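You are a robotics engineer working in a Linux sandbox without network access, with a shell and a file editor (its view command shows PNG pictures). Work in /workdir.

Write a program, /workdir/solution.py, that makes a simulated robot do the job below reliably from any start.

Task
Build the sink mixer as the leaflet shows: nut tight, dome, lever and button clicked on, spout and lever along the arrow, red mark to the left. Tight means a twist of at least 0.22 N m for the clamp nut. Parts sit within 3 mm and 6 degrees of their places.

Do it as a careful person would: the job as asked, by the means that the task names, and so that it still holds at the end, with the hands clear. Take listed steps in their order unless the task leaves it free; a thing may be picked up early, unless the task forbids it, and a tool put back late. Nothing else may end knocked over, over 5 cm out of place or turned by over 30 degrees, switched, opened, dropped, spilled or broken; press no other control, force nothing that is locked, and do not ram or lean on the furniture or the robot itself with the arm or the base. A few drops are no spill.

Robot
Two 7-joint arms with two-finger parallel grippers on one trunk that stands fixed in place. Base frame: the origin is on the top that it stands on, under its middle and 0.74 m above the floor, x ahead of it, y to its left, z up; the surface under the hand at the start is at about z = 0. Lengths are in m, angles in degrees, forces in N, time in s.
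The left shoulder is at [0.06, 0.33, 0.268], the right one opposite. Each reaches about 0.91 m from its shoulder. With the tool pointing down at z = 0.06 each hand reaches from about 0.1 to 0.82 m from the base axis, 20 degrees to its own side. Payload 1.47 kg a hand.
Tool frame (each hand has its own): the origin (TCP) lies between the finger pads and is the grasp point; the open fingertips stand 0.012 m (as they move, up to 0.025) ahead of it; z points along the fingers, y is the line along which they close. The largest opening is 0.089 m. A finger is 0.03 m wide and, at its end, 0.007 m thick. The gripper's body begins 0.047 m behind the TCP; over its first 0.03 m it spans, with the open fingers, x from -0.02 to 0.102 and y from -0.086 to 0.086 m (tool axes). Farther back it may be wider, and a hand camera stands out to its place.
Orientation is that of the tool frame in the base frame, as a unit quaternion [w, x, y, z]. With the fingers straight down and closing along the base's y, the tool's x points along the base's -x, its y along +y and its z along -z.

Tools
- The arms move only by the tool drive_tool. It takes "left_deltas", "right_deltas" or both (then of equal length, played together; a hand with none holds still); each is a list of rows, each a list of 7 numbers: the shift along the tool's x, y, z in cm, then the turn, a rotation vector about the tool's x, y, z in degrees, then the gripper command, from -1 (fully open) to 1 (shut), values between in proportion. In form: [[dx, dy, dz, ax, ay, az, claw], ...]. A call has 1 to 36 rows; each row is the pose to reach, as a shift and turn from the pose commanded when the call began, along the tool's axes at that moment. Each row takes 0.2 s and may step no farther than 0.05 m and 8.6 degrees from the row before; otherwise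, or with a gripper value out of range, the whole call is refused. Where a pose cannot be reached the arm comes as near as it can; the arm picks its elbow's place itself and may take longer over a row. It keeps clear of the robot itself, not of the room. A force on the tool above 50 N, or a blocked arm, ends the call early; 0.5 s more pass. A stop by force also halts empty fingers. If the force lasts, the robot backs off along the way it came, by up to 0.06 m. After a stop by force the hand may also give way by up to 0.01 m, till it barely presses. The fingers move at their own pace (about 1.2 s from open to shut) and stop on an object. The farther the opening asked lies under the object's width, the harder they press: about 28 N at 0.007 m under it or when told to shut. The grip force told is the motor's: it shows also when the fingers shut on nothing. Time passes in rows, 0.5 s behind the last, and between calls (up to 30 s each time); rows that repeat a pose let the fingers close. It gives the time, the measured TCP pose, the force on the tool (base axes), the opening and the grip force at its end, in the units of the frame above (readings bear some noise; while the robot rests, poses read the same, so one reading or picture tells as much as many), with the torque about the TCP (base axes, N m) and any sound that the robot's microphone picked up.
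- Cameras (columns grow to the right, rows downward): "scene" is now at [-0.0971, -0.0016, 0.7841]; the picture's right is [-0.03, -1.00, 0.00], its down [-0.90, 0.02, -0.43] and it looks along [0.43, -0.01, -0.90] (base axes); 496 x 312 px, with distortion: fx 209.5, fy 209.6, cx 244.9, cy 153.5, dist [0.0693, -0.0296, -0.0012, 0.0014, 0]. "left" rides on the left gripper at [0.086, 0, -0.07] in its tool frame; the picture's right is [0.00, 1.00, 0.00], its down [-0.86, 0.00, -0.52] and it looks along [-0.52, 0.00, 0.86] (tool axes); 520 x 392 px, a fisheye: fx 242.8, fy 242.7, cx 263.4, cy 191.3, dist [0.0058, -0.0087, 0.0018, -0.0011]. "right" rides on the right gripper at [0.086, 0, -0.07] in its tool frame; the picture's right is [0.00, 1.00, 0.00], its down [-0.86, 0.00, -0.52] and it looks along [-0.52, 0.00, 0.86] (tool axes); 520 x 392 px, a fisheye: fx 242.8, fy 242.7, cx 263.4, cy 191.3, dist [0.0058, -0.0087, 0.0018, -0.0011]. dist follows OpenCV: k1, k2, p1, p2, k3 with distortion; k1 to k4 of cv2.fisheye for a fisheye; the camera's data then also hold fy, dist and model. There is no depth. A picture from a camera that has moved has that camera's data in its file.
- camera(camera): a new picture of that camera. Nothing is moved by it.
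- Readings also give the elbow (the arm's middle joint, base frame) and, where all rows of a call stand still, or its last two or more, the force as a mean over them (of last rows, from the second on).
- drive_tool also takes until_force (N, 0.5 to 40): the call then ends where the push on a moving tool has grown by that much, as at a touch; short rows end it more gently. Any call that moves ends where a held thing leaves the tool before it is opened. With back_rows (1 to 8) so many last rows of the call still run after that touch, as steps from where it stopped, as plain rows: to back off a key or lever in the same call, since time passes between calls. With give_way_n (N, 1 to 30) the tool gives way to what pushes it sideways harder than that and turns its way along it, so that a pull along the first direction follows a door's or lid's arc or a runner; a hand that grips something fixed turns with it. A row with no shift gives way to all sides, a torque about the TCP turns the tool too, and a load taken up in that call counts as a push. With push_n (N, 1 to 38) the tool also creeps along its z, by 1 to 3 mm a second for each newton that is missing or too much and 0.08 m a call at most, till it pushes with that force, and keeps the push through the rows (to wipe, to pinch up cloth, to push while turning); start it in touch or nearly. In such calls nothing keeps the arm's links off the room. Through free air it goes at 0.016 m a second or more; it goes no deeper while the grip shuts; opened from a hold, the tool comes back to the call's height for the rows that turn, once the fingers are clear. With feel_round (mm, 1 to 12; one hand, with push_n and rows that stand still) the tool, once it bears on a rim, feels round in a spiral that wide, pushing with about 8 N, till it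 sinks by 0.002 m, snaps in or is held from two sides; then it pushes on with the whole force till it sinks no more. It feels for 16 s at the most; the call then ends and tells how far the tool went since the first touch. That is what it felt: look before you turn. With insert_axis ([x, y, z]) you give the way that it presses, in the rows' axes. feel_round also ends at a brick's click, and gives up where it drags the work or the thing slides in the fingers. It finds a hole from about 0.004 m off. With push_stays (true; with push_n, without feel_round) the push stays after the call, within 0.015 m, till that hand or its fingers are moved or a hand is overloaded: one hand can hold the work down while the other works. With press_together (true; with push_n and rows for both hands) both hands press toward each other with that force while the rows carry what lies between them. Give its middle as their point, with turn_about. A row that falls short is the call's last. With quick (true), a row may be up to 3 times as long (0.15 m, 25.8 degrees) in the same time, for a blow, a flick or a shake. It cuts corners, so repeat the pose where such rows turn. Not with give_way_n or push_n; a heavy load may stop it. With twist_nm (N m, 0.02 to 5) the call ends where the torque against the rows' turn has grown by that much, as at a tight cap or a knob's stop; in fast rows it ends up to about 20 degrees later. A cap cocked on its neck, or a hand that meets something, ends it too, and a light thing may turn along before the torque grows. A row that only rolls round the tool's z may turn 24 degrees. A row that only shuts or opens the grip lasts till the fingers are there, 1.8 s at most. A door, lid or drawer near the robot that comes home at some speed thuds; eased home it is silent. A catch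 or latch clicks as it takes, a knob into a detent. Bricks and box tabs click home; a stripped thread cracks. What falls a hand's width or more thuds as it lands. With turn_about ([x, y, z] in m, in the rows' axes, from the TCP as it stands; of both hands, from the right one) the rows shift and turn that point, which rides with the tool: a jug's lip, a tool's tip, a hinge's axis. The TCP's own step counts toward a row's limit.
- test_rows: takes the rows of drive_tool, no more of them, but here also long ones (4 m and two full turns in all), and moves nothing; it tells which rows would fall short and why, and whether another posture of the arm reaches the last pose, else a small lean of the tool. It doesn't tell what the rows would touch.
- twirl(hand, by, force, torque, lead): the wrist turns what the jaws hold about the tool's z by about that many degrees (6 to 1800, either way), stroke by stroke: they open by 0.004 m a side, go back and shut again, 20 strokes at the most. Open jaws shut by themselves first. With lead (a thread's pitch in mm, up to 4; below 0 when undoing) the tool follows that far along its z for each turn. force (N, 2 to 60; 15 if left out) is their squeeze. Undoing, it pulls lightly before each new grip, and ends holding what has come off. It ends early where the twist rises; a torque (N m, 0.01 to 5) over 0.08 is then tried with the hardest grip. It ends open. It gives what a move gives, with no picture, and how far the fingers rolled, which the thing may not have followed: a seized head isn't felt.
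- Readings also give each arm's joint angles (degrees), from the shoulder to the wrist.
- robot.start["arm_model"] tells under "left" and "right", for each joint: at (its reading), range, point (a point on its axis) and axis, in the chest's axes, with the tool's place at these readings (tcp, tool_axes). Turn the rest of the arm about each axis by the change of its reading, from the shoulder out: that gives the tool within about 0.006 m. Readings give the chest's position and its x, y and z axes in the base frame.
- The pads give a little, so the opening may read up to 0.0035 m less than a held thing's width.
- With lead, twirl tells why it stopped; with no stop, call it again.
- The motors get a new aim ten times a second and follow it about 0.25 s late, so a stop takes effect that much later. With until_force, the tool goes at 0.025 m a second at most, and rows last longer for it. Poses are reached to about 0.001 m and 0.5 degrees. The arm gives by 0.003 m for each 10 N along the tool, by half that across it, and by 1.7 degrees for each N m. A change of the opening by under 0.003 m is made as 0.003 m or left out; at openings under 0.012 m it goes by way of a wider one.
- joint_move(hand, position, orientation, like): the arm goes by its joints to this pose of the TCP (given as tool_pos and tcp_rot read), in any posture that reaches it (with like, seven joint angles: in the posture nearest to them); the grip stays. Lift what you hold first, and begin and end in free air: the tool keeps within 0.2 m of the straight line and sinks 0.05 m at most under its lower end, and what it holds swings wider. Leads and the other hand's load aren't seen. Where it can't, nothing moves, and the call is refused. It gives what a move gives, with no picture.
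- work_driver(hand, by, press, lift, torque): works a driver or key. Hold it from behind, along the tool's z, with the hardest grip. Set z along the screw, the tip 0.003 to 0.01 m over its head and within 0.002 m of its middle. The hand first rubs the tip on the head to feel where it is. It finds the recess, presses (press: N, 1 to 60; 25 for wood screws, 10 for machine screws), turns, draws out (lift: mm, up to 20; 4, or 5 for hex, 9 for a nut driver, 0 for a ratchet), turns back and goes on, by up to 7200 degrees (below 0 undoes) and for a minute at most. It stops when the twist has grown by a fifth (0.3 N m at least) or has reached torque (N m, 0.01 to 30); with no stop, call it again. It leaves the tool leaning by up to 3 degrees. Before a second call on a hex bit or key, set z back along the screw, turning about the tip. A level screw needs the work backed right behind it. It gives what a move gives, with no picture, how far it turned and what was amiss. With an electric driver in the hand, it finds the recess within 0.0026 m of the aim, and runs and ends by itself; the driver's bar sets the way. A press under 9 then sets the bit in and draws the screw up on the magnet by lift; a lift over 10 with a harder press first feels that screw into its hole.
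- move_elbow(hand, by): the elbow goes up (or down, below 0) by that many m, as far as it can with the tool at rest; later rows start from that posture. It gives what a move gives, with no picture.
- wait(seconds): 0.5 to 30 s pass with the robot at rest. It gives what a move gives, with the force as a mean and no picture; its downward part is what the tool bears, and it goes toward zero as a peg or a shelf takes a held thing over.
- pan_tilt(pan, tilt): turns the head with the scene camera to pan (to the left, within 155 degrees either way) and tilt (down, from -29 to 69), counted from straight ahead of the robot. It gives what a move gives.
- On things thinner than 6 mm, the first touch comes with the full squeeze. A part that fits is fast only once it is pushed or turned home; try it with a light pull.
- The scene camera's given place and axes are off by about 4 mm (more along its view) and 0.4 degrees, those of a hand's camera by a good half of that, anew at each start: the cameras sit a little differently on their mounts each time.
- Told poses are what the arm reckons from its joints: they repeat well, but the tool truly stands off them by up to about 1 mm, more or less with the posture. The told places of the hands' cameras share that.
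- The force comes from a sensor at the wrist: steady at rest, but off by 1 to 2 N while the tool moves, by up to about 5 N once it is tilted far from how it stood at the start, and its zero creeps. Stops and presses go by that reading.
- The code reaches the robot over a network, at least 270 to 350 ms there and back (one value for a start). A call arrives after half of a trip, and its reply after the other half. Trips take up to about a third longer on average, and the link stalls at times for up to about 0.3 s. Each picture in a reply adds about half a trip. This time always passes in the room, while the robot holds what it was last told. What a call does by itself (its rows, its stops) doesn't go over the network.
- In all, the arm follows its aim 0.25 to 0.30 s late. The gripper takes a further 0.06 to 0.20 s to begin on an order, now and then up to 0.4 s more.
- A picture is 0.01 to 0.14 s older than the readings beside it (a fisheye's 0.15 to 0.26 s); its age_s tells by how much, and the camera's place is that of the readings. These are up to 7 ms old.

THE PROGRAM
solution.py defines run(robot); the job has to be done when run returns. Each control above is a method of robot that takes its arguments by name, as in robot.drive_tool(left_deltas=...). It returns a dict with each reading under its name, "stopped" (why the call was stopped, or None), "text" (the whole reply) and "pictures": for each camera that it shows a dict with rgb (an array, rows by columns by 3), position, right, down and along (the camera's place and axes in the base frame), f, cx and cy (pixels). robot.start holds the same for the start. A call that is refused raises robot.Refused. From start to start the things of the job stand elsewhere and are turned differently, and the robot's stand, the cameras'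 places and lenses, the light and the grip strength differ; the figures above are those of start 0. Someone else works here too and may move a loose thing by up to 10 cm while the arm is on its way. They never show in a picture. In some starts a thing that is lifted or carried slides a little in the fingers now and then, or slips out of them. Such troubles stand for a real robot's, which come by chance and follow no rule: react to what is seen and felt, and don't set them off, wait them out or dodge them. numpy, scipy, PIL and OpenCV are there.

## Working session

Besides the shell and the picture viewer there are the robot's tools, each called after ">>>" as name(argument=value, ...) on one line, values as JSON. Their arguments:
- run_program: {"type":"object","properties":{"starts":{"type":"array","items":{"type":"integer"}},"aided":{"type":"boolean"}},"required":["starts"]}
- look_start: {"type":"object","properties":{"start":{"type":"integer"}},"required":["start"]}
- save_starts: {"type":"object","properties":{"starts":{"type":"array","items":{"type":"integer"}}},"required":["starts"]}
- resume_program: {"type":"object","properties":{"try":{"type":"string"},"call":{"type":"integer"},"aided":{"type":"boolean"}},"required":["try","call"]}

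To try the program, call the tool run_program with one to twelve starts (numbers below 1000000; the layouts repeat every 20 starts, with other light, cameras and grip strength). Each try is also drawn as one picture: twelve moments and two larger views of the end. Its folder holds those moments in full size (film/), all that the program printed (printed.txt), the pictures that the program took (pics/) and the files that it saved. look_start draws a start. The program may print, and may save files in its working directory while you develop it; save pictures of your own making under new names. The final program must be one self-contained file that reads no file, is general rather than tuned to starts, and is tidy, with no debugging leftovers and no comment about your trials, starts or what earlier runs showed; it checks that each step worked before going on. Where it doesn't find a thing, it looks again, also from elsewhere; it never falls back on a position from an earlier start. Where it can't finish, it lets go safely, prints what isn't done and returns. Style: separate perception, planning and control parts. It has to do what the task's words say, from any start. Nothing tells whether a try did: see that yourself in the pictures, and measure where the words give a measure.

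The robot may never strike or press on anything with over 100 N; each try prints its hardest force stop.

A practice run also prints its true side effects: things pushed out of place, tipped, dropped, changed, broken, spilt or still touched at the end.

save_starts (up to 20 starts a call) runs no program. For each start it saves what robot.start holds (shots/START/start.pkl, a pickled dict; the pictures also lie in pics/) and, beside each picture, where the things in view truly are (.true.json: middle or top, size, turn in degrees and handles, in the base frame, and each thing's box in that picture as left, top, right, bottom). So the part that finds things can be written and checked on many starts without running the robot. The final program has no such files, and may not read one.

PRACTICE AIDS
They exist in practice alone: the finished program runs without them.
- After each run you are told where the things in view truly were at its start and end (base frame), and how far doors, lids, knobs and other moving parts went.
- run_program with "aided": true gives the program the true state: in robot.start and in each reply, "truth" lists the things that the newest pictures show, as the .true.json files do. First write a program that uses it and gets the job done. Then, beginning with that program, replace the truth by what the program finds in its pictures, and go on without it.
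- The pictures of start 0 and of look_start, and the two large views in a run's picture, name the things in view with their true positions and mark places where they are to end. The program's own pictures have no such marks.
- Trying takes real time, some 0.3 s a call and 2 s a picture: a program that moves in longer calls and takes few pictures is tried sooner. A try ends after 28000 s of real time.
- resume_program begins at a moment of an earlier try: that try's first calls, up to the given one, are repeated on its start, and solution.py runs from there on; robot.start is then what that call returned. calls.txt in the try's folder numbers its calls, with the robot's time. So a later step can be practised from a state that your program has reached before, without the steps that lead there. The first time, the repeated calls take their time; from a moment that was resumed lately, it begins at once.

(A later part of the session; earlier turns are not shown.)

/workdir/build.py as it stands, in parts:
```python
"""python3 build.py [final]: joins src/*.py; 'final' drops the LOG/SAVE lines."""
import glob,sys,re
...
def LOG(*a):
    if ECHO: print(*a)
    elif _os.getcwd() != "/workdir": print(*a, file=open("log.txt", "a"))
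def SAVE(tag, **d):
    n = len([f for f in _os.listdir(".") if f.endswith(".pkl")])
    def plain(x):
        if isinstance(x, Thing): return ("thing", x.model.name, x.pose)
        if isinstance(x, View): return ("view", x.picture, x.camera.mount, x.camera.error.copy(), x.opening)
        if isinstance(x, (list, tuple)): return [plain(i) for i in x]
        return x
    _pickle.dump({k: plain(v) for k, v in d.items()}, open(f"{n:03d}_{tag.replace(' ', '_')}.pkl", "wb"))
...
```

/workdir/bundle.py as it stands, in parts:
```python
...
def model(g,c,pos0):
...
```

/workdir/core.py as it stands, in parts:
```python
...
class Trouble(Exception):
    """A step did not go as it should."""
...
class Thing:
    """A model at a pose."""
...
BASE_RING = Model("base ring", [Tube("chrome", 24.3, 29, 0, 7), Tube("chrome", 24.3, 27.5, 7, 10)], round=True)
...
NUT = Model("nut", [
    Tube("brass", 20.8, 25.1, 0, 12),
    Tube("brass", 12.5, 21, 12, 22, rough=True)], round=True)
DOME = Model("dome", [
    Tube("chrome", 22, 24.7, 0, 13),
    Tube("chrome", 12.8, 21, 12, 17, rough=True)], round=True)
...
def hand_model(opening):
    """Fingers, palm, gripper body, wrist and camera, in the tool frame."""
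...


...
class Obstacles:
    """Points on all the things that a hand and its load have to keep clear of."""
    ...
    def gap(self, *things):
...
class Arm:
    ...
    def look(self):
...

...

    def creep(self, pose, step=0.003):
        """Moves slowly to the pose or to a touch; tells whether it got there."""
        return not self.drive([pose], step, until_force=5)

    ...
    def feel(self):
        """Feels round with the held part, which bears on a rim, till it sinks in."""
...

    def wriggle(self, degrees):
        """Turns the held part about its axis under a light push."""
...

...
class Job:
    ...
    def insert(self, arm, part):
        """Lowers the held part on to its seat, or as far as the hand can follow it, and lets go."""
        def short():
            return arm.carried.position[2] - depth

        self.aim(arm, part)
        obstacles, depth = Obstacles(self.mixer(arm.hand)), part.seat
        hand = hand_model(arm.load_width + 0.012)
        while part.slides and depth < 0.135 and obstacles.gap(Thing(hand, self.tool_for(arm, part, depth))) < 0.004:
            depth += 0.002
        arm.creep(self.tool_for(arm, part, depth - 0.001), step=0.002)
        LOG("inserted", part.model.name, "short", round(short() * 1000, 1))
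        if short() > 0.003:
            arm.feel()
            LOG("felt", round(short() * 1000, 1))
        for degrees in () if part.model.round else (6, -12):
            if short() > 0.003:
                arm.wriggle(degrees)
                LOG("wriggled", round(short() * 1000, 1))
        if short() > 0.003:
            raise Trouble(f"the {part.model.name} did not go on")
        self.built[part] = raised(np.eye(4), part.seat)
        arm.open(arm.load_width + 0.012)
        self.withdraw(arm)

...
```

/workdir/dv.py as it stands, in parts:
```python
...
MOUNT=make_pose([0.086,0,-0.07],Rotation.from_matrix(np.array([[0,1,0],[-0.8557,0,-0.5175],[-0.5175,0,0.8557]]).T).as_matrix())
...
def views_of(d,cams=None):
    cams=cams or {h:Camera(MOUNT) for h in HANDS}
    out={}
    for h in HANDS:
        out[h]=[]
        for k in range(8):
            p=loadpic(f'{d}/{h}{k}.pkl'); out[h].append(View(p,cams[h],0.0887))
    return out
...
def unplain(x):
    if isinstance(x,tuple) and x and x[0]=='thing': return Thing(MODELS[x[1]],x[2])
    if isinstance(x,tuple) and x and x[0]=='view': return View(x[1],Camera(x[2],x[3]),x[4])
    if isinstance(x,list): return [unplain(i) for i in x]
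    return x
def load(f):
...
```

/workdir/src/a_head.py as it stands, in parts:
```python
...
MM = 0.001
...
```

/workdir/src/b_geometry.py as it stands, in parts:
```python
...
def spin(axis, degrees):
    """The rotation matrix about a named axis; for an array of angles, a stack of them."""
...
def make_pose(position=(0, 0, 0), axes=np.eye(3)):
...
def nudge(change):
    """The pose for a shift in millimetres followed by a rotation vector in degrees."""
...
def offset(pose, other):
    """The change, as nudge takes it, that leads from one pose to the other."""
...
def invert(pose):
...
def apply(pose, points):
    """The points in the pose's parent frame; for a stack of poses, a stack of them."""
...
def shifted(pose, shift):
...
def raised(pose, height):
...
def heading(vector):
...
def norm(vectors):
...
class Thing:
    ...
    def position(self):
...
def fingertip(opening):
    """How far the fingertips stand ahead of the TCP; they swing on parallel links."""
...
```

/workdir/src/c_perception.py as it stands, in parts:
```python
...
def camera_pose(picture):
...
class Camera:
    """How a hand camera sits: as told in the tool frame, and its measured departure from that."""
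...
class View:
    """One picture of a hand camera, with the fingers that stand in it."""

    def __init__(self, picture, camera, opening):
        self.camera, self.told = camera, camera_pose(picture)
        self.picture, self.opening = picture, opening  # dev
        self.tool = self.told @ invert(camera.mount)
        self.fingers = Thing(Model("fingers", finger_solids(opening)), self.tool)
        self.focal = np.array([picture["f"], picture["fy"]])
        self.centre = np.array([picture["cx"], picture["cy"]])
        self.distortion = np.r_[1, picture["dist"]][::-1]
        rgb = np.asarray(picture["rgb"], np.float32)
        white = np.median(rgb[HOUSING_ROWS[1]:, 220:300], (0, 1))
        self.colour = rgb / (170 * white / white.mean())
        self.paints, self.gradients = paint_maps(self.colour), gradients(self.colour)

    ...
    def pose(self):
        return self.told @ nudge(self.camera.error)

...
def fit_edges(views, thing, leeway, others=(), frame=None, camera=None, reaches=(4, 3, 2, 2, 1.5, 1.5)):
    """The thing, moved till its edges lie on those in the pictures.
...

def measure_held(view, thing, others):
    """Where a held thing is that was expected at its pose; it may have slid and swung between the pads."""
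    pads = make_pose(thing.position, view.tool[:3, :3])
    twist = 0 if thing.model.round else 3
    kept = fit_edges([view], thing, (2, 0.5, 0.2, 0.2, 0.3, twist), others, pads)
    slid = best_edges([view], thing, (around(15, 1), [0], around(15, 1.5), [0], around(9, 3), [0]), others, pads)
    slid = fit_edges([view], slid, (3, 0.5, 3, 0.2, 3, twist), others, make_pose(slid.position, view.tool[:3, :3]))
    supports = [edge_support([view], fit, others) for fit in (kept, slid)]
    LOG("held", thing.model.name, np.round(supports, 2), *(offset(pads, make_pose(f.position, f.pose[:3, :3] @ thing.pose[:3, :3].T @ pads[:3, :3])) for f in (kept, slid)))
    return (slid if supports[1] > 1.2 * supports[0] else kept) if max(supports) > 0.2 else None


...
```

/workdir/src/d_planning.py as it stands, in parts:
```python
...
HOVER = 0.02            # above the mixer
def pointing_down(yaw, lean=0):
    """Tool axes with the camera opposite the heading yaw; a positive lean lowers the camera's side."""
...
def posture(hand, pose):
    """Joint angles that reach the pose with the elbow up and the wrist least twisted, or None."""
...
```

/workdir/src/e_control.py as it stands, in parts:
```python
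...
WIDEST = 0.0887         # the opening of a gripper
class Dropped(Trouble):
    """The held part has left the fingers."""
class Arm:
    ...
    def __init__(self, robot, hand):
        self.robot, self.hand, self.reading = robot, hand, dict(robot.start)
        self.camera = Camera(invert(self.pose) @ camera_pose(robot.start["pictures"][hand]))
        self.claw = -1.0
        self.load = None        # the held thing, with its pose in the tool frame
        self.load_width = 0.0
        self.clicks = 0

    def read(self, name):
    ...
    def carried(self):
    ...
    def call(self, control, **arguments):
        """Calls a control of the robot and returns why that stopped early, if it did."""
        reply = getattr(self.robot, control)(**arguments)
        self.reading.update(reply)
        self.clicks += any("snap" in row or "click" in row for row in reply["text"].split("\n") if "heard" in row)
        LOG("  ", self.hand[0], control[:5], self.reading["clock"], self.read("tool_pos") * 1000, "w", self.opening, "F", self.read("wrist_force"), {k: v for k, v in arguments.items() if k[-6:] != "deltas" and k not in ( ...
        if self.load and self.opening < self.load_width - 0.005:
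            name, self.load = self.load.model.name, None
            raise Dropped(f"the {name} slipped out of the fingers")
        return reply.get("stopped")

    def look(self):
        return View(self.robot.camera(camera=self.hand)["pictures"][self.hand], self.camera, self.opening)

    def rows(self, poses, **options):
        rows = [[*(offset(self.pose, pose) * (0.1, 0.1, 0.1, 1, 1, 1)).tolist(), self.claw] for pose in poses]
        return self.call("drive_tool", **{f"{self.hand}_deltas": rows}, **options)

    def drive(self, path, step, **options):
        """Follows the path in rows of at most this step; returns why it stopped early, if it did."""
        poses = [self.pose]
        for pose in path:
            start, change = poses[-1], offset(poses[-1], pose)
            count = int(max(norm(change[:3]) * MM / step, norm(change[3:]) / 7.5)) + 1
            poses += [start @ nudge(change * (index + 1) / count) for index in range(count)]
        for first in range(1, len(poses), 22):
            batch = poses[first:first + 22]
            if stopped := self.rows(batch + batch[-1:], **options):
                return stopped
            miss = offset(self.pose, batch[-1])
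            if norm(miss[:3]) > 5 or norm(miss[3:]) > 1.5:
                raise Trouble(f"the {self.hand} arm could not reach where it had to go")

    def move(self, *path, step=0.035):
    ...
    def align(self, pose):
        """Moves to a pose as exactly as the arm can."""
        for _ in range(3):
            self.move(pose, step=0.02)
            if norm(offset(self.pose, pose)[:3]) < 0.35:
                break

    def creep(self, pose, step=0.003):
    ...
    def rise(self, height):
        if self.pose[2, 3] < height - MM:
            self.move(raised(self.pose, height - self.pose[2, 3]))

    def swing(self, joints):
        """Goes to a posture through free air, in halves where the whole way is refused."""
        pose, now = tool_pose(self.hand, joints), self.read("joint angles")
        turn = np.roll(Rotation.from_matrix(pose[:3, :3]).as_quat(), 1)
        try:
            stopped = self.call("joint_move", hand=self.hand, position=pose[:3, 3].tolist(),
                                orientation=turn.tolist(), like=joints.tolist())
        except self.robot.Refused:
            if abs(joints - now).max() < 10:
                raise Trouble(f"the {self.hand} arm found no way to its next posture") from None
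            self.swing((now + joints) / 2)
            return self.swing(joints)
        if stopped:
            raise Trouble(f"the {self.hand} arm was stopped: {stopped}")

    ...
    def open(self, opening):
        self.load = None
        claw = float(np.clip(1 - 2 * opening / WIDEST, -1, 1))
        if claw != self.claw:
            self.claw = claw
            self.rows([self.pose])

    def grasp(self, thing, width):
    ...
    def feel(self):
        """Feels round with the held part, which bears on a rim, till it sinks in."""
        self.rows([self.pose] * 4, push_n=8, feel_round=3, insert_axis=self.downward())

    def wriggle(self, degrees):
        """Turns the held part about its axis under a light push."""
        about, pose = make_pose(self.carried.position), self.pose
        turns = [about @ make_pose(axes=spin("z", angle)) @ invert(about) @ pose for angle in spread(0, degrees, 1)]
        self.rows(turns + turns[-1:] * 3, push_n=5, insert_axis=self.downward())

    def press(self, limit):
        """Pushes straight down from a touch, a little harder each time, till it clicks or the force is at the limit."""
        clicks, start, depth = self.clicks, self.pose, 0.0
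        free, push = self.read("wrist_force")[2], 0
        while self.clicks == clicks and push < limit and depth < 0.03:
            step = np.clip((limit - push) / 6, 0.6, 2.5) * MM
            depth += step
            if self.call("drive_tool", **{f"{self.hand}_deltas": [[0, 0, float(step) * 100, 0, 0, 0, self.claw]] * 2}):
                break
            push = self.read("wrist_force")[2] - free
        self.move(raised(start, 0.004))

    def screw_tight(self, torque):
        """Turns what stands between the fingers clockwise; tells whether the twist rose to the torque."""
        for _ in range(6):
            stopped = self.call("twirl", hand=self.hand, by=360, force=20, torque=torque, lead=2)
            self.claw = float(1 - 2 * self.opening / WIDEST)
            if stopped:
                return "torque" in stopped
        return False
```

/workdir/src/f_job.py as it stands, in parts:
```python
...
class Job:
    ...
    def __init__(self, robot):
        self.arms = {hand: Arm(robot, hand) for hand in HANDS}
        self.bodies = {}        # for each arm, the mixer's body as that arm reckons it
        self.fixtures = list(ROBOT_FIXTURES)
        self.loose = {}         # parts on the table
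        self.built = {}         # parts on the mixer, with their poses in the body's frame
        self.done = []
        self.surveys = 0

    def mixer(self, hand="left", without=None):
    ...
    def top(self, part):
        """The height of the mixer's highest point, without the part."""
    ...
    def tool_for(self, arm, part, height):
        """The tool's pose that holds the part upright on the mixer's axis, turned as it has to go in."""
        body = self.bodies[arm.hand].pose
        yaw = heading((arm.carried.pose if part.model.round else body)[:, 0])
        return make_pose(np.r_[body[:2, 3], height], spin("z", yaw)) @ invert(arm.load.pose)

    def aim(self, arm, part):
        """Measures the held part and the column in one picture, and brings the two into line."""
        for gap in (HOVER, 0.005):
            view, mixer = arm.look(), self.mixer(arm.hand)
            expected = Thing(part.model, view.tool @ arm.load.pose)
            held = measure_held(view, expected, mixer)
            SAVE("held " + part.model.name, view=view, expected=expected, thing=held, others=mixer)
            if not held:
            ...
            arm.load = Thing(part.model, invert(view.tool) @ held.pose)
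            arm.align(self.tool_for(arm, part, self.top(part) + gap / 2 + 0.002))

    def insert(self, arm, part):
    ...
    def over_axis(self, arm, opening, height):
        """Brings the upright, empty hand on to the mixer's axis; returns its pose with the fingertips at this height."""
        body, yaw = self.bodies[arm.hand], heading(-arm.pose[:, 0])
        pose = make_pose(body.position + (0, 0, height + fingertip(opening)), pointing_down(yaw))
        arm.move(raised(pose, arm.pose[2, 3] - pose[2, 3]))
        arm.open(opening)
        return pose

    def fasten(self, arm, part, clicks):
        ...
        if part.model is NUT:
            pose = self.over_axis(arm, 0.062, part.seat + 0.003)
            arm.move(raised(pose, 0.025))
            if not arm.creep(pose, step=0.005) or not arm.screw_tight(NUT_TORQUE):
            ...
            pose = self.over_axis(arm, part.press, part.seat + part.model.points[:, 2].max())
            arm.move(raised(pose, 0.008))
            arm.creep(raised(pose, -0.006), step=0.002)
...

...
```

```bash
cd /workdir; python3 - <<'EOF'
import re
def sub(f,a,b,n=1):
    s=open(f).read(); assert s.count(a)>=1,(f,a); open(f,'w').write(s.replace(a,b) if n==0 else s.replace(a,b,n))
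c='src/c_perception.py'; e='src/e_control.py'; j='src/f_job.py'
sub(c,'''    def __init__(self, picture, camera, opening):
        self.camera, self.told = camera, camera_pose(picture)
        self.picture, self.opening = picture, opening  # dev
        self.tool = self.told @ invert(camera.mount)
''','''    def __init__(self, picture, camera, tcp, opening):
        self.camera = camera
        self.picture, self.opening = picture, opening  # dev
        self.tool = make_pose(tcp, (camera_pose(picture) @ invert(camera.mount))[:3, :3])
''')
sub(c,"return self.told @ nudge(self.camera.error)","return self.tool @ self.camera.mount @ nudge(self.camera.error)")
sub(c,'''def measure_held(''','''def measure_body(view, body, others):
    """The body as the arm reckons it in its present posture."""
    return fit_edges([view], body, (0.7, 0.7, 0.7, 0.1, 0.1, 0.1), others, make_pose(view.tool[:3, 3]),
                     reaches=(3, 2, 1.5, 1.5))


def measure_held(''')
sub(e,'''        self.claw = -1.0
''','''        self.aim, self.claw = self.pose, -1.0       # what the arm and its fingers were last told
''')
sub(e,'''        return View(self.robot.camera(camera=self.hand)["pictures"][self.hand], self.camera, self.opening)

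    def rows(self, poses, **options):
        rows = [[*(offset(self.pose, pose) * (0.1, 0.1, 0.1, 1, 1, 1)).tolist(), self.claw] for pose in poses]
        return self.call("drive_tool", **{f"{self.hand}_deltas": rows}, **options)

    def drive(self, path, step, **options):
        """Follows the path in rows of at most this step; returns why it stopped early, if it did."""
        poses = [self.pose]
''','''        picture = self.robot.camera(camera=self.hand)["pictures"][self.hand]
        return View(picture, self.camera, self.read("tool_pos"), self.opening)

    def rows(self, poses, **options):
        rows = [[*(offset(self.aim, pose) * (0.1, 0.1, 0.1, 1, 1, 1)).tolist(), self.claw] for pose in poses]
        stopped = self.call("drive_tool", **{f"{self.hand}_deltas": rows}, **options)
        self.aim = self.pose if stopped or "push_n" in options else poses[-1]
        self.check_load()
        return stopped

    def drive(self, path, step, **options):
        """Follows the path in rows of at most this step; returns why it stopped early, if it did."""
        poses = [self.aim]
''')
sub(e,'''        if self.load and self.opening < self.load_width - 0.005:
            name, self.load = self.load.model.name, None
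            raise Dropped(f"the {name} slipped out of the fingers")
        return reply.get("stopped")
''','''        return reply.get("stopped")

    def check_load(self):
        if self.load and self.opening < self.load_width - 0.005:
            name, self.load = self.load.model.name, None
            raise Dropped(f"the {name} slipped out of the fingers")
''')
sub(e,'''            if norm(miss[:3]) > 5 or norm(miss[3:]) > 1.5:
                raise''','''            if norm(miss[:3]) > 5 or norm(miss[3:]) > 1.5:
                self.aim = self.pose
                raise''')
sub(e,'''        """Moves to a pose as exactly as the arm can."""
        for _ in range(3):
            self.move(pose, step=0.02)
            if norm(offset(self.pose, pose)[:3]) < 0.35:
                break
''','''        """Comes down on to a pose, so that what the arm leaves undone of a move is only in the height."""
        self.move(raised(pose, 0.007), raised(pose, 0.003), step=0.02)
        LOG("    align", (self.pose - self.aim)[:3, 3] * 1000, offset(self.aim, self.pose)[3:])
        self.aim = shifted(self.aim, (self.pose - self.aim)[:3, 3] * (1, 1, 0))
        self.move(pose)
''')
sub(e,"self.move(raised(self.pose, height - self.pose[2, 3]))","self.move(raised(self.aim, height - self.aim[2, 3]))")
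sub(e,'''            return self.swing(joints)
        if stopped:''','''            return self.swing(joints)
        self.aim = self.pose if stopped else pose
        if stopped:''')
sub(e,"            self.rows([self.pose])\n","            self.rows([self.aim])\n")
sub(e,"self.rows([self.pose] * 4, push_n=8","self.rows([self.aim] * 4, push_n=8")
sub(e,"about, pose = make_pose(self.carried.position), self.pose","about, pose = make_pose(self.carried.position), self.aim")
sub(e,'''        clicks, start, depth = self.clicks, self.pose, 0.0
        free, push = self.read("wrist_force")[2], 0
        while self.clicks == clicks and push < limit and depth < 0.03:
            step = np.clip((limit - push) / 6, 0.6, 2.5) * MM
            depth += step
            if self.call("drive_tool", **{f"{self.hand}_deltas": [[0, 0, float(step) * 100, 0, 0, 0, self.claw]] * 2}):
                break
''','''        clicks, start = self.clicks, self.aim
        free, push = self.read("wrist_force")[2], 0
        while self.clicks == clicks and push < limit and self.aim[2, 3] > start[2, 3] - 0.03:
            if self.rows([raised(self.aim, -np.clip((limit - push) / 6, 1.2, 2.5) * MM)] * 2):
                break
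''')
sub(e,'''            self.claw = float(1 - 2 * self.opening / WIDEST)
''','''            self.aim, self.claw = self.pose, float(1 - 2 * self.opening / WIDEST)
''')
sub(j,'''        body = self.bodies[arm.hand].pose
        yaw = heading((arm.carried.pose if part.model.round else body)[:, 0])
        return make_pose(np.r_[body[:2, 3], height], spin("z", yaw)) @ invert(arm.load.pose)
''','''        yaw = heading((arm.carried.pose if part.model.round else self.bodies[arm.hand].pose)[:, 0])
        return make_pose(np.r_[self.axis, height], spin("z", yaw)) @ invert(arm.load.pose)
''')
sub(j,"for gap in (HOVER, 0.005):","for gap in (0.012, 0.004):")
sub(j,'''            arm.align(self.tool_for(arm, part, self.top(part) + gap / 2 + 0.002))
''','''            body = measure_body(view, mixer[0], [held, *mixer[1:]])
            self.axis = apply(body.pose, np.array([0, 0, self.top(part)]))[:2]
            LOG("axis", (self.axis - mixer[0].position[:2]) * 1000, "held off", (held.position[:2] - self.axis) * 1000)
            arm.align(self.tool_for(arm, part, self.top(part) + gap))
''')
sub(j,'''        self.done = []
''','''        self.axis = None        # the column's place as the working arm last saw it
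        self.done = []
''')
sub(j,'''        body, yaw = self.bodies[arm.hand], heading(-arm.pose[:, 0])
        pose = make_pose(body.position + (0, 0, height + fingertip(opening)), pointing_down(yaw))
''','''        pose = make_pose(np.r_[self.axis, height + fingertip(opening)], pointing_down(heading(-arm.pose[:, 0])))
''')
sub(j,"arm.move(raised(pose, 0.025))","arm.align(raised(pose, 0.025))")
sub(j,"arm.move(raised(pose, 0.008))","arm.align(raised(pose, 0.008))")
sub('build.py','x.camera.error.copy(), x.opening)','x.camera.error.copy(), x.opening, x.tool[:3, 3])')
sub('dv.py',"return View(x[1],Camera(x[2],x[3]),x[4])","return View(x[1],Camera(x[2],x[3]),x[5] if len(x)>5 else (camera_pose(x[1])@invert(x[2]))[:3,3],x[4])")
sub('dv.py',"View(p,cams[h],0.0887)","View(p,cams[h],(camera_pose(p)@invert(MOUNT))[:3,3],0.0887)")
sub(e,'''if r and not r.startswith(("left_", "right_", "clock", "chest", "head "))]''','''if r and "joints allow" not in r and not r.startswith(("left_", "right_", "clock", "chest", "head "))]''')
EOF
cat > ed.py <<'EOF'
def sub(f,a,b,n=1):
    f={'a':'src/a_head.py','b':'src/b_geometry.py','c':'src/c_perception.py','d':'src/d_planning.py','e':'src/e_control.py','f':'src/f_job.py'}.get(f,f)
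    s=open(f).read(); assert s.count(a)>=1,(f,a); assert n==0 or s.count(a)==1,(f,a,'many')
    open(f,'w').write(s.replace(a,b))
EOF
python3 build.py sol
```

```text
(no output)
```

>>> run_program(starts=[0])

```text
start 0: the program ran to its end; ended at 290 s after 110 calls; force stops 0; side effects: tap slip is still touched; picture: runs/039_start0/film.png
truly, at the start (base frame, m): base ring middle [0.189, 0.269, 0.005], turned 114.0 degrees; slip ring middle [0.324, 0.41, 0.021], turned -75.0 degrees; swivel spout middle [0.495, 0.35, 0.021], turned -177.0 degrees; slip ring middle [0.347, 0.323, 0.021], turned -75.0 degrees; tap cartridge middle [0.241, -0.167, 0.033], turned -170.0 degrees; clamp nut middle [0.318, -0.307, 0.011], turned -8.0 degrees; dome cover middle [0.119, -0.143, 0.008], turned -8.0 degrees; tap lever middle [0.379, -0.15, 0.014], turned -106.0 degrees; index button middle [0.314, -0.24, 0.008], turned 18.0 degrees; mixer leaflet middle [0.662, 0.045, 0.133], turned -91.0 degrees; ring rest middle [0.335, 0.367, 0.012], turned -75.0 degrees
truly, at the end (base frame, m): base ring middle [0.36, 0.05, 0.035], turned 111.0 degrees; slip ring middle [0.324, 0.41, 0.021], turned -75.0 degrees; swivel spout middle [0.495, 0.35, 0.021], turned -177.0 degrees; slip ring middle [0.36, 0.049, 0.142], turned -76.0 degrees; tap cartridge middle [0.241, -0.167, 0.033], turned -170.0 degrees; clamp nut middle [0.318, -0.307, 0.011], turned -8.0 degrees; dome cover middle [0.119, -0.143, 0.008], turned -8.0 degrees; tap lever middle [0.379, -0.15, 0.014], turned -106.0 degrees; index button middle [0.314, -0.24, 0.008], turned 18.0 degrees; mixer leaflet middle [0.662, 0.045, 0.133], turned -91.0 degrees; ring rest middle [0.335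, 0.367, 0.012], turned -75.0 degrees
the base ring slipped out of the fingers; trying again
the slip ring did not go on; trying again
Stopped: holding
Not done: slip ring, spout, slip ring, cartridge, nut, dome, lever, button
```

```bash
cd /workdir; grep -v -E "^   [lr] |^cand" runs/039*/log.txt | cut -c1-220
```

```text
body right [359.77  49.58   0.  ] 179.9217013813946 [-3.62  0.67  1.01 -0.21 -0.19  0.21]
body left [360.18  49.81   0.  ] 179.92628238787998 [ 0.21  0.54 -6.87 -0.15  0.11 -0.05]
plan base ring left yaw 165 lean 25 turn 0 cost 9.5
closely base ring [ 1.81 -0.8   0.    0.    0.    0.  ]
TROUBLE the base ring slipped out of the fingers
plan base ring left yaw 120 lean 15 turn 0 cost 6.4
closely base ring [ 1.43 -0.14  0.    0.    0.    0.  ]
held base ring [0.43 0.52] [-1.19 -0.07 -0.11 -0.04 -0.25 -0.  ] [ 0.68  0.14 -2.22 -0.01  0.53  0.  ]
axis [ 0.22 -0.12] held off [ 0.19 -1.06]
    align [-0.14  0.24 -0.07] [-0.15 -0.18  0.07]
held base ring [0.55 0.55] [ 0.04 -0.    0.01 -0.03  0.07 -0.  ] [ 0.09 -0.   -0.03 -0.03  0.15 -0.  ]
axis [ 0.28 -0.32] held off [-0.06  0.23]
    align [-0.09  0.15  0.2 ] [-0.18 -0.11  0.06]
inserted base ring short -1.1
height base ring [-0.01  0.12  0.18 -0.06  0.1  -0.  ] 0.45 0.45
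plan slip ring left yaw 105 lean 0 turn 0 cost 3.5
closely slip ring [0.25 0.42 0.   0.   0.   0.  ]
held slip ring [0.5  0.59] [ 0.16  0.13 -0.15  0.01 -0.34  0.  ] [ 1.86  0.17 -2.03  0.    0.11 -0.  ]
axis [ 0.01 -0.1 ] held off [-0.44 -0.29]
    align [-0.35 -0.22  0.05] [-0.21  0.13 -0.  ]
held slip ring [0.55 0.6 ] [ 0.09  0.05 -0.13  0.01 -0.24 -0.  ] [ 1.57  0.01 -1.76 -0.01  0.37  0.  ]
axis [-0.16  0.05] held off [ 0.08 -0.55]
    align [-0.28  0.22  0.28] [-0.21 -0.12 -0.  ]
inserted slip ring short 58.7
felt 54.2
TROUBLE the slip ring did not go on
```

```bash
cd /workdir; grep -n -B12 -A6 -m1 TROUBLE runs/039*/log.txt | cut -c1-250; tail -14 runs/039*/log.txt | cut -c1-420;  RAW=1 S=3 python3 t_show.py 'runs/039*/*held_slip*'
```

```text
40-cand button 0.56 0.73 [ 312.89 -239.87    0.  ] -69.7
41-plan base ring left yaw 165 lean 25 turn 0 cost 9.5
42-   l drive 116.7 [358.2  50.6 209.8] w 0.076 F [-0.6  0.1  0.7]  
43-   l drive 118.6 [357.8  50.8 280.1] w 0.076 F [-0.2  0.3  0.4]  
44-   l joint 122.2 [330.9 201.5 280.2] w 0.076 F [-0.2 -0.2  1. ]  
45-   l drive 124.6 [188.1 269.5 106.5] w 0.076 F [-0.3 -0.1  0.4]  
46-cand base ring 0.73 0.65 [188.91 268.89   0.  ] 0.0
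47-closely base ring [ 1.81 -0.8   0.    0.    0.    0.  ]
48-   l drive 126.9 [189.7 268.8  48. ] w 0.076 F [-0.5  0.1  0.4]  
49-   l drive 129.0 [189.2 269.1  26.8] w 0.076 F [-0.5  0.1  1.1] {'until_force': 5} 
50-   l drive 131.2 [189.3 269.1  27. ] w 0.0577 F [-0.5 -0.2  1.2]  
51-   l drive 134.7 [267.8 168.2  87.2] w 0.0235 F [-0.2 -0.2  1. ]  ['stopped in row 10 (left hand): the held thing left the tool; the commanded pose is now the measured one']
52:TROUBLE the base ring slipped out of the fingers
53-   l drive 136.1 [267.3 168.3 119.8] w 0.0 F [-0.7  0.1  0.4]  
54-   l drive 138.3 [267.6 168.1 119.9] w 0.0887 F [-0.7  0.1  0.4]  
55-   l drive 140.7 [296.4 146.1 279.9] w 0.0887 F [-0.3  0.   0.2]  
56-   l joint 144.9 [480.1 310.1 279.9] w 0.0887 F [-0.6 -0.1  0.6]  
57-   l joint 148.2 [379.5 339.8 280.2] w 0.0887 F [-0.2  0.2  0.2]  
58-   l joint 151.9 [369.6 260.  279.9] w 0.0887 F [-0.8  0.8  0.6]  
axis [ 0.01 -0.1 ] held off [-0.44 -0.29]
   l drive 275.5 [360.   49.4 184.8] w 0.0499 F [-0.7 -0.2  0.5]  
    align [-0.35 -0.22  0.05] [-0.21  0.13 -0.  ]
   l drive 276.8 [360.3  49.4 181.6] w 0.0499 F [-0.5  0.   0.2]  
held slip ring [0.55 0.6 ] [ 0.09  0.05 -0.13  0.01 -0.24 -0.  ] [ 1.57  0.01 -1.76 -0.01  0.37  0.  ]
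axis [-0.16  0.05] held off [ 0.08 -0.55]
   l drive 279.6 [359.9  50.2 176.9] w 0.0499 F [-0.5  0.3  1. ]  
    align [-0.28  0.22  0.28] [-0.21 -0.12 -0.  ]
   l drive 280.9 [360.5  50.  173.8] w 0.0499 F [-0.9 -0.2  0.9]  
   l drive 282.9 [360.6  49.7 168.2] w 0.0499 F [-0.8 -0.5  0.4] {'until_force': 5} ["stopped in row 5 (left hand): the force on the tool changed by as much as was asked; the commanded pose now lies on the row's line, as far along as the tool got"]
inserted slip ring short 58.7
   l drive 289.9 [359.5  50.3 163.7] w 0.0499 F [-0.5 -0.1  1.1] {'push_n': 8, 'feel_round': 3, 'insert_axis': [-0.008046011502875719, -0.0039089772443110776, 0.9999599899974995]} ['the left tool went since the first touch: [-0.0006, 0.0004, -0.0006]', 'stopped in row 4 (left hand): it sank and bears again, or is held from two sides; the commanded pose is now the measured one']
felt 54.2
TROUBLE the slip ring did not go on
```

View /workdir/v/show.png

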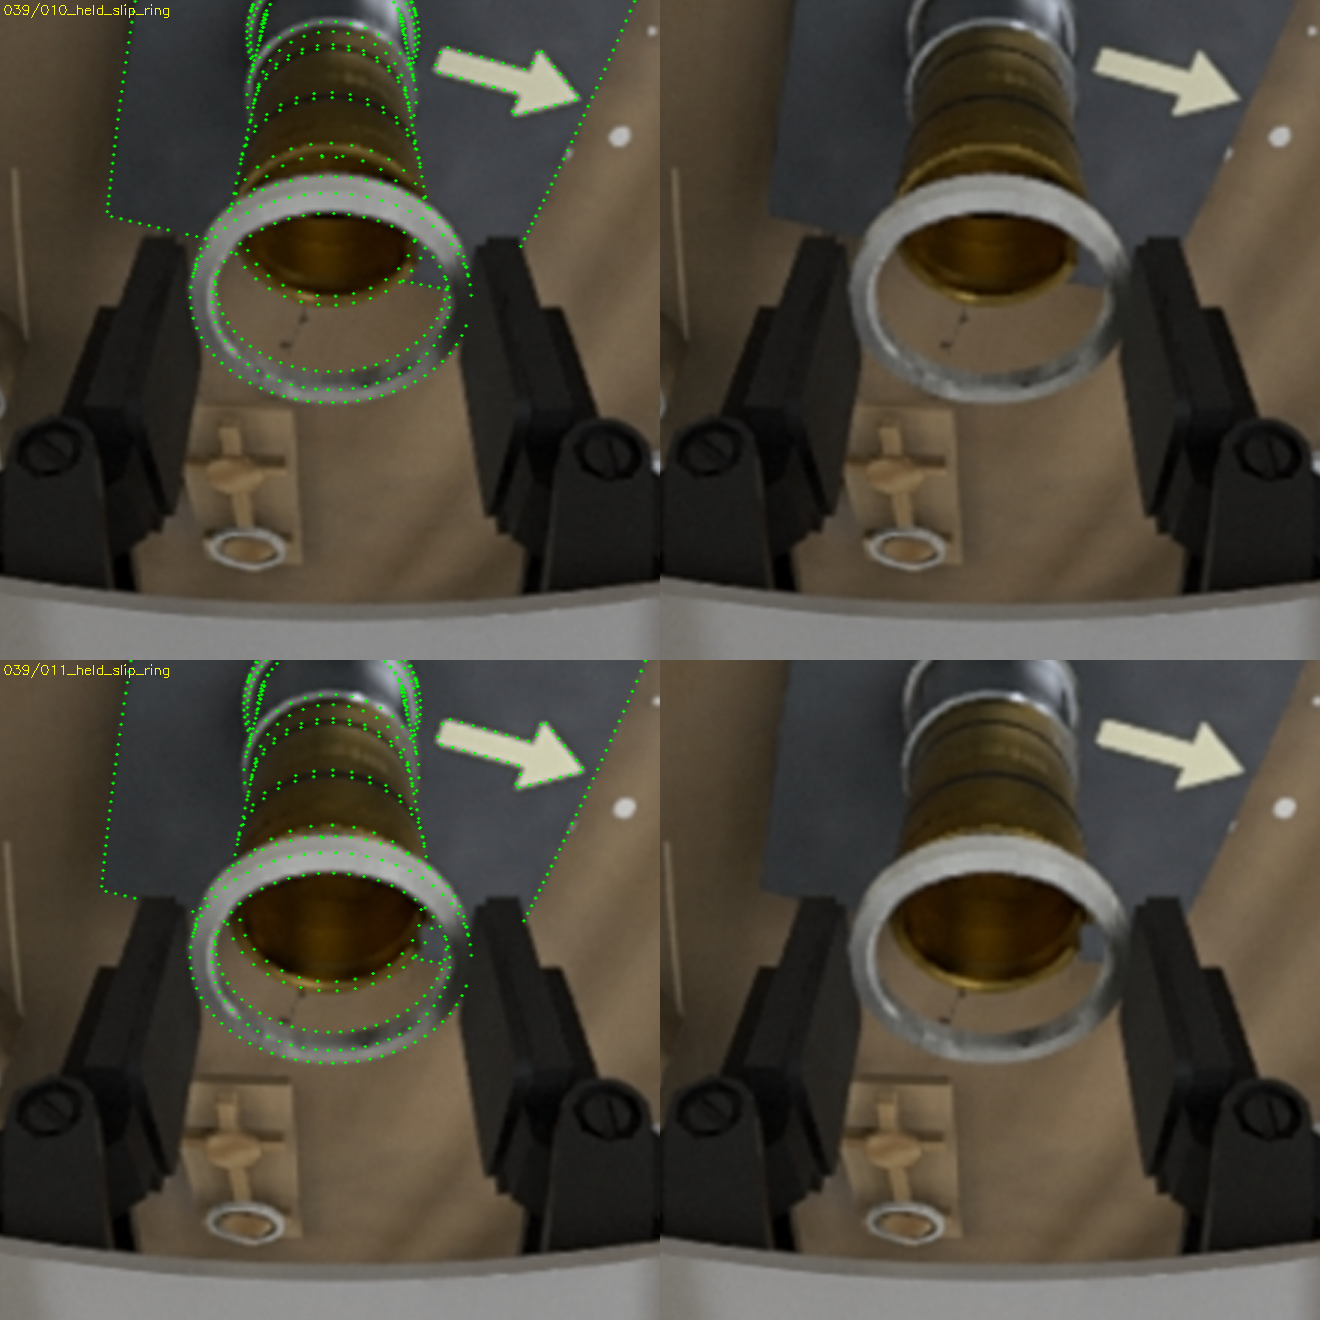

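```bash
cd /workdir; python3 -c "
import json
d=json.load(open('shots/0/pics/000_scene.true.json')) if __import__('os').path.exists('shots/0/pics/000_scene.true.json') else None
print(json.dumps(d)[:1500])"; ls shots/0 shots/0/pics; sed -n 1,80p t_dims.py
```

```text
{"time_s": 0.0, "things": [{"name": "base ring", "centre": [0.189, 0.269, 0.005], "size": [0.058, 0.058, 0.01], "yaw": 114.0, "tilt": 0, "foot_top_z": [0.0, 0.01], "box": [167, 169, 182, 183]}, {"name": "slip ring", "centre": [0.324, 0.41, 0.021], "size": [0.05, 0.05, 0.005], "yaw": -75.0, "tilt": 0, "foot_top_z": [0.018, 0.023], "box": [136, 139, 149, 150]}, {"name": "swivel spout", "centre": [0.495, 0.35, 0.021], "size": [0.05, 0.197, 0.042], "yaw": -177.0, "tilt": 0, "foot_top_z": [0.0, 0.042], "box": [139, 102, 187, 117]}, {"name": "slip ring", "centre": [0.347, 0.323, 0.021], "size": [0.05, 0.05, 0.005], "yaw": -75.0, "tilt": 0, "foot_top_z": [0.018, 0.023], "box": [159, 134, 171, 145]}, {"name": "tap cartridge", "centre": [0.241, -0.167, 0.033], "size": [0.035, 0.038, 0.066], "yaw": -170.0, "tilt": 0, "foot_top_z": [0.0, 0.066], "box": [279, 153, 289, 165]}, {"name": "clamp nut", "centre": [0.318, -0.307, 0.011], "size": [0.05, 0.05, 0.022], "yaw": -8.0, "tilt": 0, "foot_top_z": [0.0, 0.022], "box": [308, 138, 321, 150]}, {"name": "dome cover", "centre": [0.119, -0.143, 0.008], "size": [0.05, 0.05, 0.016], "yaw": -8.0, "tilt": 0, "foot_top_z": [0.0, 0.017], "box": [274, 184, 287, 198]}, {"name": "tap lever", "centre": [0.379, -0.15, 0.014], "size": [0.044, 0.127, 0.027], "yaw": -106.0, "tilt": 0, "foot_top_z": [0.0, 0.027], "box": [271, 117, 283, 143]}, {"name": "index button", "centre": [0.314, -0.24, 0.008], "size": [0.016, 0.016, 0.016], "yaw": 18.0, "tilt": 0, "foot
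shots/0:
pics
start.pkl

shots/0/pics:
000_left.json
000_left.png
000_left.true.json
000_right.json
000_right.png
000_right.true.json
000_scene.json
000_scene.png
000_scene.true.json
"coordinate search on model dimensions, maximising edge contrast over many views"
from dv import *
def score(items,model):
    s=0
    for vs,t,others in items:
        th=Thing(model,t.pose)
        for v in vs:
            e=v.edges(th,others)
            if len(e): s+=np.sqrt(v.contrast(*v.trace(th.pose,e))).sum()/len(e)
    return s
def tune(make,p,items,leeway,rounds=3,free=None):
    p=dict(p)
    for r in range(rounds):
        m=make(**p)
        items=[(vs,fit_edges(vs,Thing(m,t.pose),leeway,o,reaches=(3,2,1.5,1.5)),o) for vs,t,o in items]
        for k in free or p:
            ds=np.array([-2,-1.4,-0.9,-0.5,-0.2,0,0.2,0.5,0.9,1.4,2]) if r<2 else np.linspace(-0.5,0.5,11)
            sc=[score(items,make(**{**p,k:p[k]+d})) for d in ds]; p[k]=round(p[k]+ds[np.argmax(sc)],2)
        print(p,flush=True)
    return p,items
if __name__=='__main__':
    V,B,cams=calibrated(SURV[0]); T=[t for t in map(true_thing,truth_of(SURV[0])) if t]
    def it(name,m,h,n): return [([View(loadpic(f'runs/004_start0/{name}{k}.pkl'),cams[h],0.0887) for k in range(n)],[t for t in T if t.model is m][0],[])]
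    tune(lambda R,z0,z1,r,z2,a,z3,l,w,lz:Model('c',[Tube('blue',0,R,z0,z1),Tube('white',0,r,z1,z2),box('brass',-a,a,-a,a,z2,z3),box('red',17,l,-w,w,lz,z1)],1*MM),dict(R=17.5,z0=0,z1=33,r=12.1,z2=54,a=5,z3=66,l=20.3,w=2.7,lz=25),it('cart',CARTRIDGE,'right',4),(3,3,0.3,0,0,3))
    tune(lambda R,z0,z1,z2,r,z3:Model('c',[Tube('b',20.8,R,z0,z1),Tube('b',r,R,z1,z2),Tube('b',r,20,z2,z3,rough=True)],1*MM),dict(R=25,z0=0,z1=10,z2=12,r=12.75,z3=22),it('nut',NUT,'right',3),(3,3,0.3,0,0,0))
    tune(lambda R,z1,r,z2,z3:Model('c',[Tube('b',22,R,0,z1),Tube('b',r,19,z2,z3,rough=True)],1*MM),dict(R=25,z1=11,z2=12,r=12.8,z3=16.5),it('dome',DOME,'right',3),(3,3,0.3,0,0,0))
    tune(lambda R,z1,r,z2,w,z3,L:Model('c',[Tube('b',0,R,0,z1),Tube('b',r,R,z1,z2),box('b',20,L,-w,w,z3-8,z3)],1*MM),dict(R=22,z1=20,r=8.6,z2=27,w=8,z3=26,L=105),it('lever',LEVER,'right',3),(3,3,0.3,0,0,3))
    tune(lambda R,z1:Model('c',[Tube('b',0,R,0,z1),box('r',-7,7,-0.01,0.01,z1,z1+.2)],0.6*MM),dict(R=8,z1=16),it('button',BUTTON,'right',3),(3,3,0.3,0,0,3))
```

```bash
cd /workdir; python3 - <<'EOF'
from ed import sub
sub('f','''        self.aim(arm, part)
        obstacles, depth = Obstacles(self.mixer(arm.hand)), part.seat
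        hand = hand_model(arm.load_width + 0.012)
        while part.slides and depth < 0.135 and obstacles.gap(Thing(hand, self.tool_for(arm, part, depth))) < 0.004:
            depth += 0.002
        arm.creep(self.tool_for(arm, part, depth - 0.001), step=0.002)
        LOG("inserted", part.model.name, "short", round(short() * 1000, 1))
        if short() > 0.003:
            arm.feel()
            LOG("felt", round(short() * 1000, 1))
        for degrees in () if part.model.round else (6, -12):
            if short() > 0.003:
                arm.wriggle(degrees)
                LOG("wriggled", round(short() * 1000, 1))
        if short() > 0.003:
            raise Trouble(f"the {part.model.name} did not go on")
''','''        for attempt in range(3):
            self.aim(arm, part)
            obstacles, depth = Obstacles(self.mixer(arm.hand)), part.seat
            hand = hand_model(arm.load_width + 0.012)
            while part.slides and depth < 0.135 and obstacles.gap(Thing(hand, self.tool_for(arm, part, depth))) < 0.004:
                depth += 0.002
            arm.creep(self.tool_for(arm, part, depth - 0.001), step=0.002, force=8)
            LOG("inserted", part.model.name, "short", round(short() * 1000, 1), "M", arm.read("moment"))
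            if short() > 0.003:
                arm.feel()
                LOG("felt", round(short() * 1000, 1))
            for degrees in () if part.model.round else (6, -12):
                if short() > 0.003:
                    arm.wriggle(degrees)
                    LOG("wriggled", round(short() * 1000, 1))
            if short() <= 0.003:
                break
            SAVE("stuck " + part.model.name, view=arm.look(), thing=arm.carried, others=self.mixer(arm.hand))
            arm.move(self.tool_for(arm, part, self.top(part) + HOVER), step=0.005)
        else:
            raise Trouble(f"the {part.model.name} did not go on")
        PROBE(self, arm, part)  # dev
''')
sub('e','''    def creep(self, pose, step=0.003):''','''    def creep(self, pose, step=0.003, force=5):''')
sub('e',"until_force=5)","until_force=force)")
sub('build.py','''def SAVE(tag''','''def PROBE(job, arm, part):
    if part.model in (BASE_RING, NUT, DOME): return
    mid = raised(arm.aim, 0.0015); arm.move(mid); flat = spin("z", heading(arm.aim[:, 0])); res = []
    f0 = arm.read("wrist_force")
    for d in ((1, 0), (-1, 0), (0, 1), (0, -1)):
        arm.move(shifted(mid, flat @ np.r_[d, 0] * 0.0016))
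        res.append(np.r_[(flat.T @ np.r_[arm.carried.position[:2] - job.axis, 0])[:2] * 1000, (flat.T @ (arm.read("wrist_force") - f0))[:2]])
    arm.move(mid, raised(mid, -0.0015))
    LOG("PROBE", part.model.name, "x", res[0][[0, 2]], res[1][[0, 2]], "y", res[2][[1, 3]], res[3][[1, 3]], "centre", round((res[0][0] + res[1][0]) / 2, 2), round((res[2][1] + res[3][1]) / 2, 2))
def SAVE(tag''')
EOF
python3 build.py sol
```

```text
(no output)
```

>>> run_program(starts=[0,8])

```text
start 0: the program ran to its end; ended at 654 s after 256 calls; force stops 0; side effects: none; picture: runs/040_start0/film.png
truly, at the start (base frame, m): base ring middle [0.189, 0.269, 0.005], turned 114.0 degrees; slip ring middle [0.324, 0.41, 0.021], turned -75.0 degrees; swivel spout middle [0.495, 0.35, 0.021], turned -177.0 degrees; slip ring middle [0.347, 0.323, 0.021], turned -75.0 degrees; tap cartridge middle [0.241, -0.167, 0.033], turned -170.0 degrees; clamp nut middle [0.318, -0.307, 0.011], turned -8.0 degrees; dome cover middle [0.119, -0.143, 0.008], turned -8.0 degrees; tap lever middle [0.379, -0.15, 0.014], turned -106.0 degrees; index button middle [0.314, -0.24, 0.008], turned 18.0 degrees; mixer leaflet middle [0.662, 0.045, 0.133], turned -91.0 degrees; ring rest middle [0.335, 0.367, 0.012], turned -75.0 degrees
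truly, at the end (base frame, m): base ring middle [0.36, 0.05, 0.035], turned 118.0 degrees; slip ring middle [0.36, 0.05, 0.135], turned -81.0 degrees; swivel spout middle [0.287, 0.049, 0.109], turned -89.0 degrees; slip ring middle [0.36, 0.05, 0.088], turned -74.0 degrees; tap cartridge middle [0.359, 0.05, 0.149], turned -90.0 degrees; clamp nut middle [0.36, 0.05, 0.15], turned -15.0 degrees; dome cover middle [0.119, -0.143, 0.008], turned -8.0 degrees; tap lever middle [0.379, -0.15, 0.014], turned -106.0 degrees; index button middle [0.314, -0.24, 0.008], turned 18.0 degrees
the spout slipped out of the fingers; trying again
the left arm could not reach where it had to go; trying again
the left arm found no way to its next posture; trying again
the left arm found no way to its next posture; trying again
the left arm could not reach where it had to go; trying again
Stopped: the left arm could not reach where it had to go
Not done: dome, lever, button

start 8: the program ran to its end; ended at 701 s after 302 calls; force stops 0; side effects: none; picture: runs/040_start8/film.png
truly, at the start (base frame, m): base ring middle [0.157, -0.053, 0.005], turned 92.0 degrees; slip ring middle [0.283, 0.255, 0.021], turned -77.0 degrees; swivel spout middle [0.473, 0.3, 0.021], turned -72.0 degrees; slip ring middle [0.304, 0.168, 0.021], turned -77.0 degrees; tap cartridge middle [0.174, -0.163, 0.033], turned -35.0 degrees; clamp nut middle [0.238, -0.426, 0.011], turned 53.0 degrees; dome cover middle [0.214, -0.258, 0.008], turned 167.0 degrees; tap lever middle [0.39, -0.228, 0.014], turned -89.0 degrees; index button middle [0.246, -0.332, 0.008], turned 133.0 degrees; mixer leaflet middle [0.609, -0.05, 0.133], turned -90.0 degrees; ring rest middle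 [0.293, 0.211, 0.012], turned -77.0 degrees
truly, at the end (base frame, m): base ring middle [0.31, -0.05, 0.035], turned 75.0 degrees; slip ring middle [0.31, -0.05, 0.135], turned -77.0 degrees; swivel spout middle [0.237, -0.051, 0.109], turned -89.0 degrees; slip ring middle [0.31, -0.05, 0.088], turned -76.0 degrees; tap cartridge middle [0.309, -0.05, 0.149], turned -90.0 degrees; clamp nut middle [0.31, -0.05, 0.15], turned 61.0 degrees; dome cover middle [0.31, -0.05, 0.159], turned 167.0 degrees; tap lever middle [0.268, -0.049, 0.183], turned -90.0 degrees; index button middle [0.246, -0.332, 0.008], turned 133.0 degrees; mixer leaflet middle [0.609, -0.05, 0.133], turned -90.0 degrees; ring rest middle [0.293, 0.211, 0.012], turned -77.0 degrees
the fingers did not shut on the base ring; trying again
the left arm found no way to its next posture; trying again
the right arm was stopped: stopped in row 2 (right hand): the held thing left the tool; the commanded pose is now the measured one; trying again
Stopped: the right arm was stopped: stopped in row 2 (right hand): the held thing left the tool; the commanded pose is now the measured one
Not done: lever, button
```

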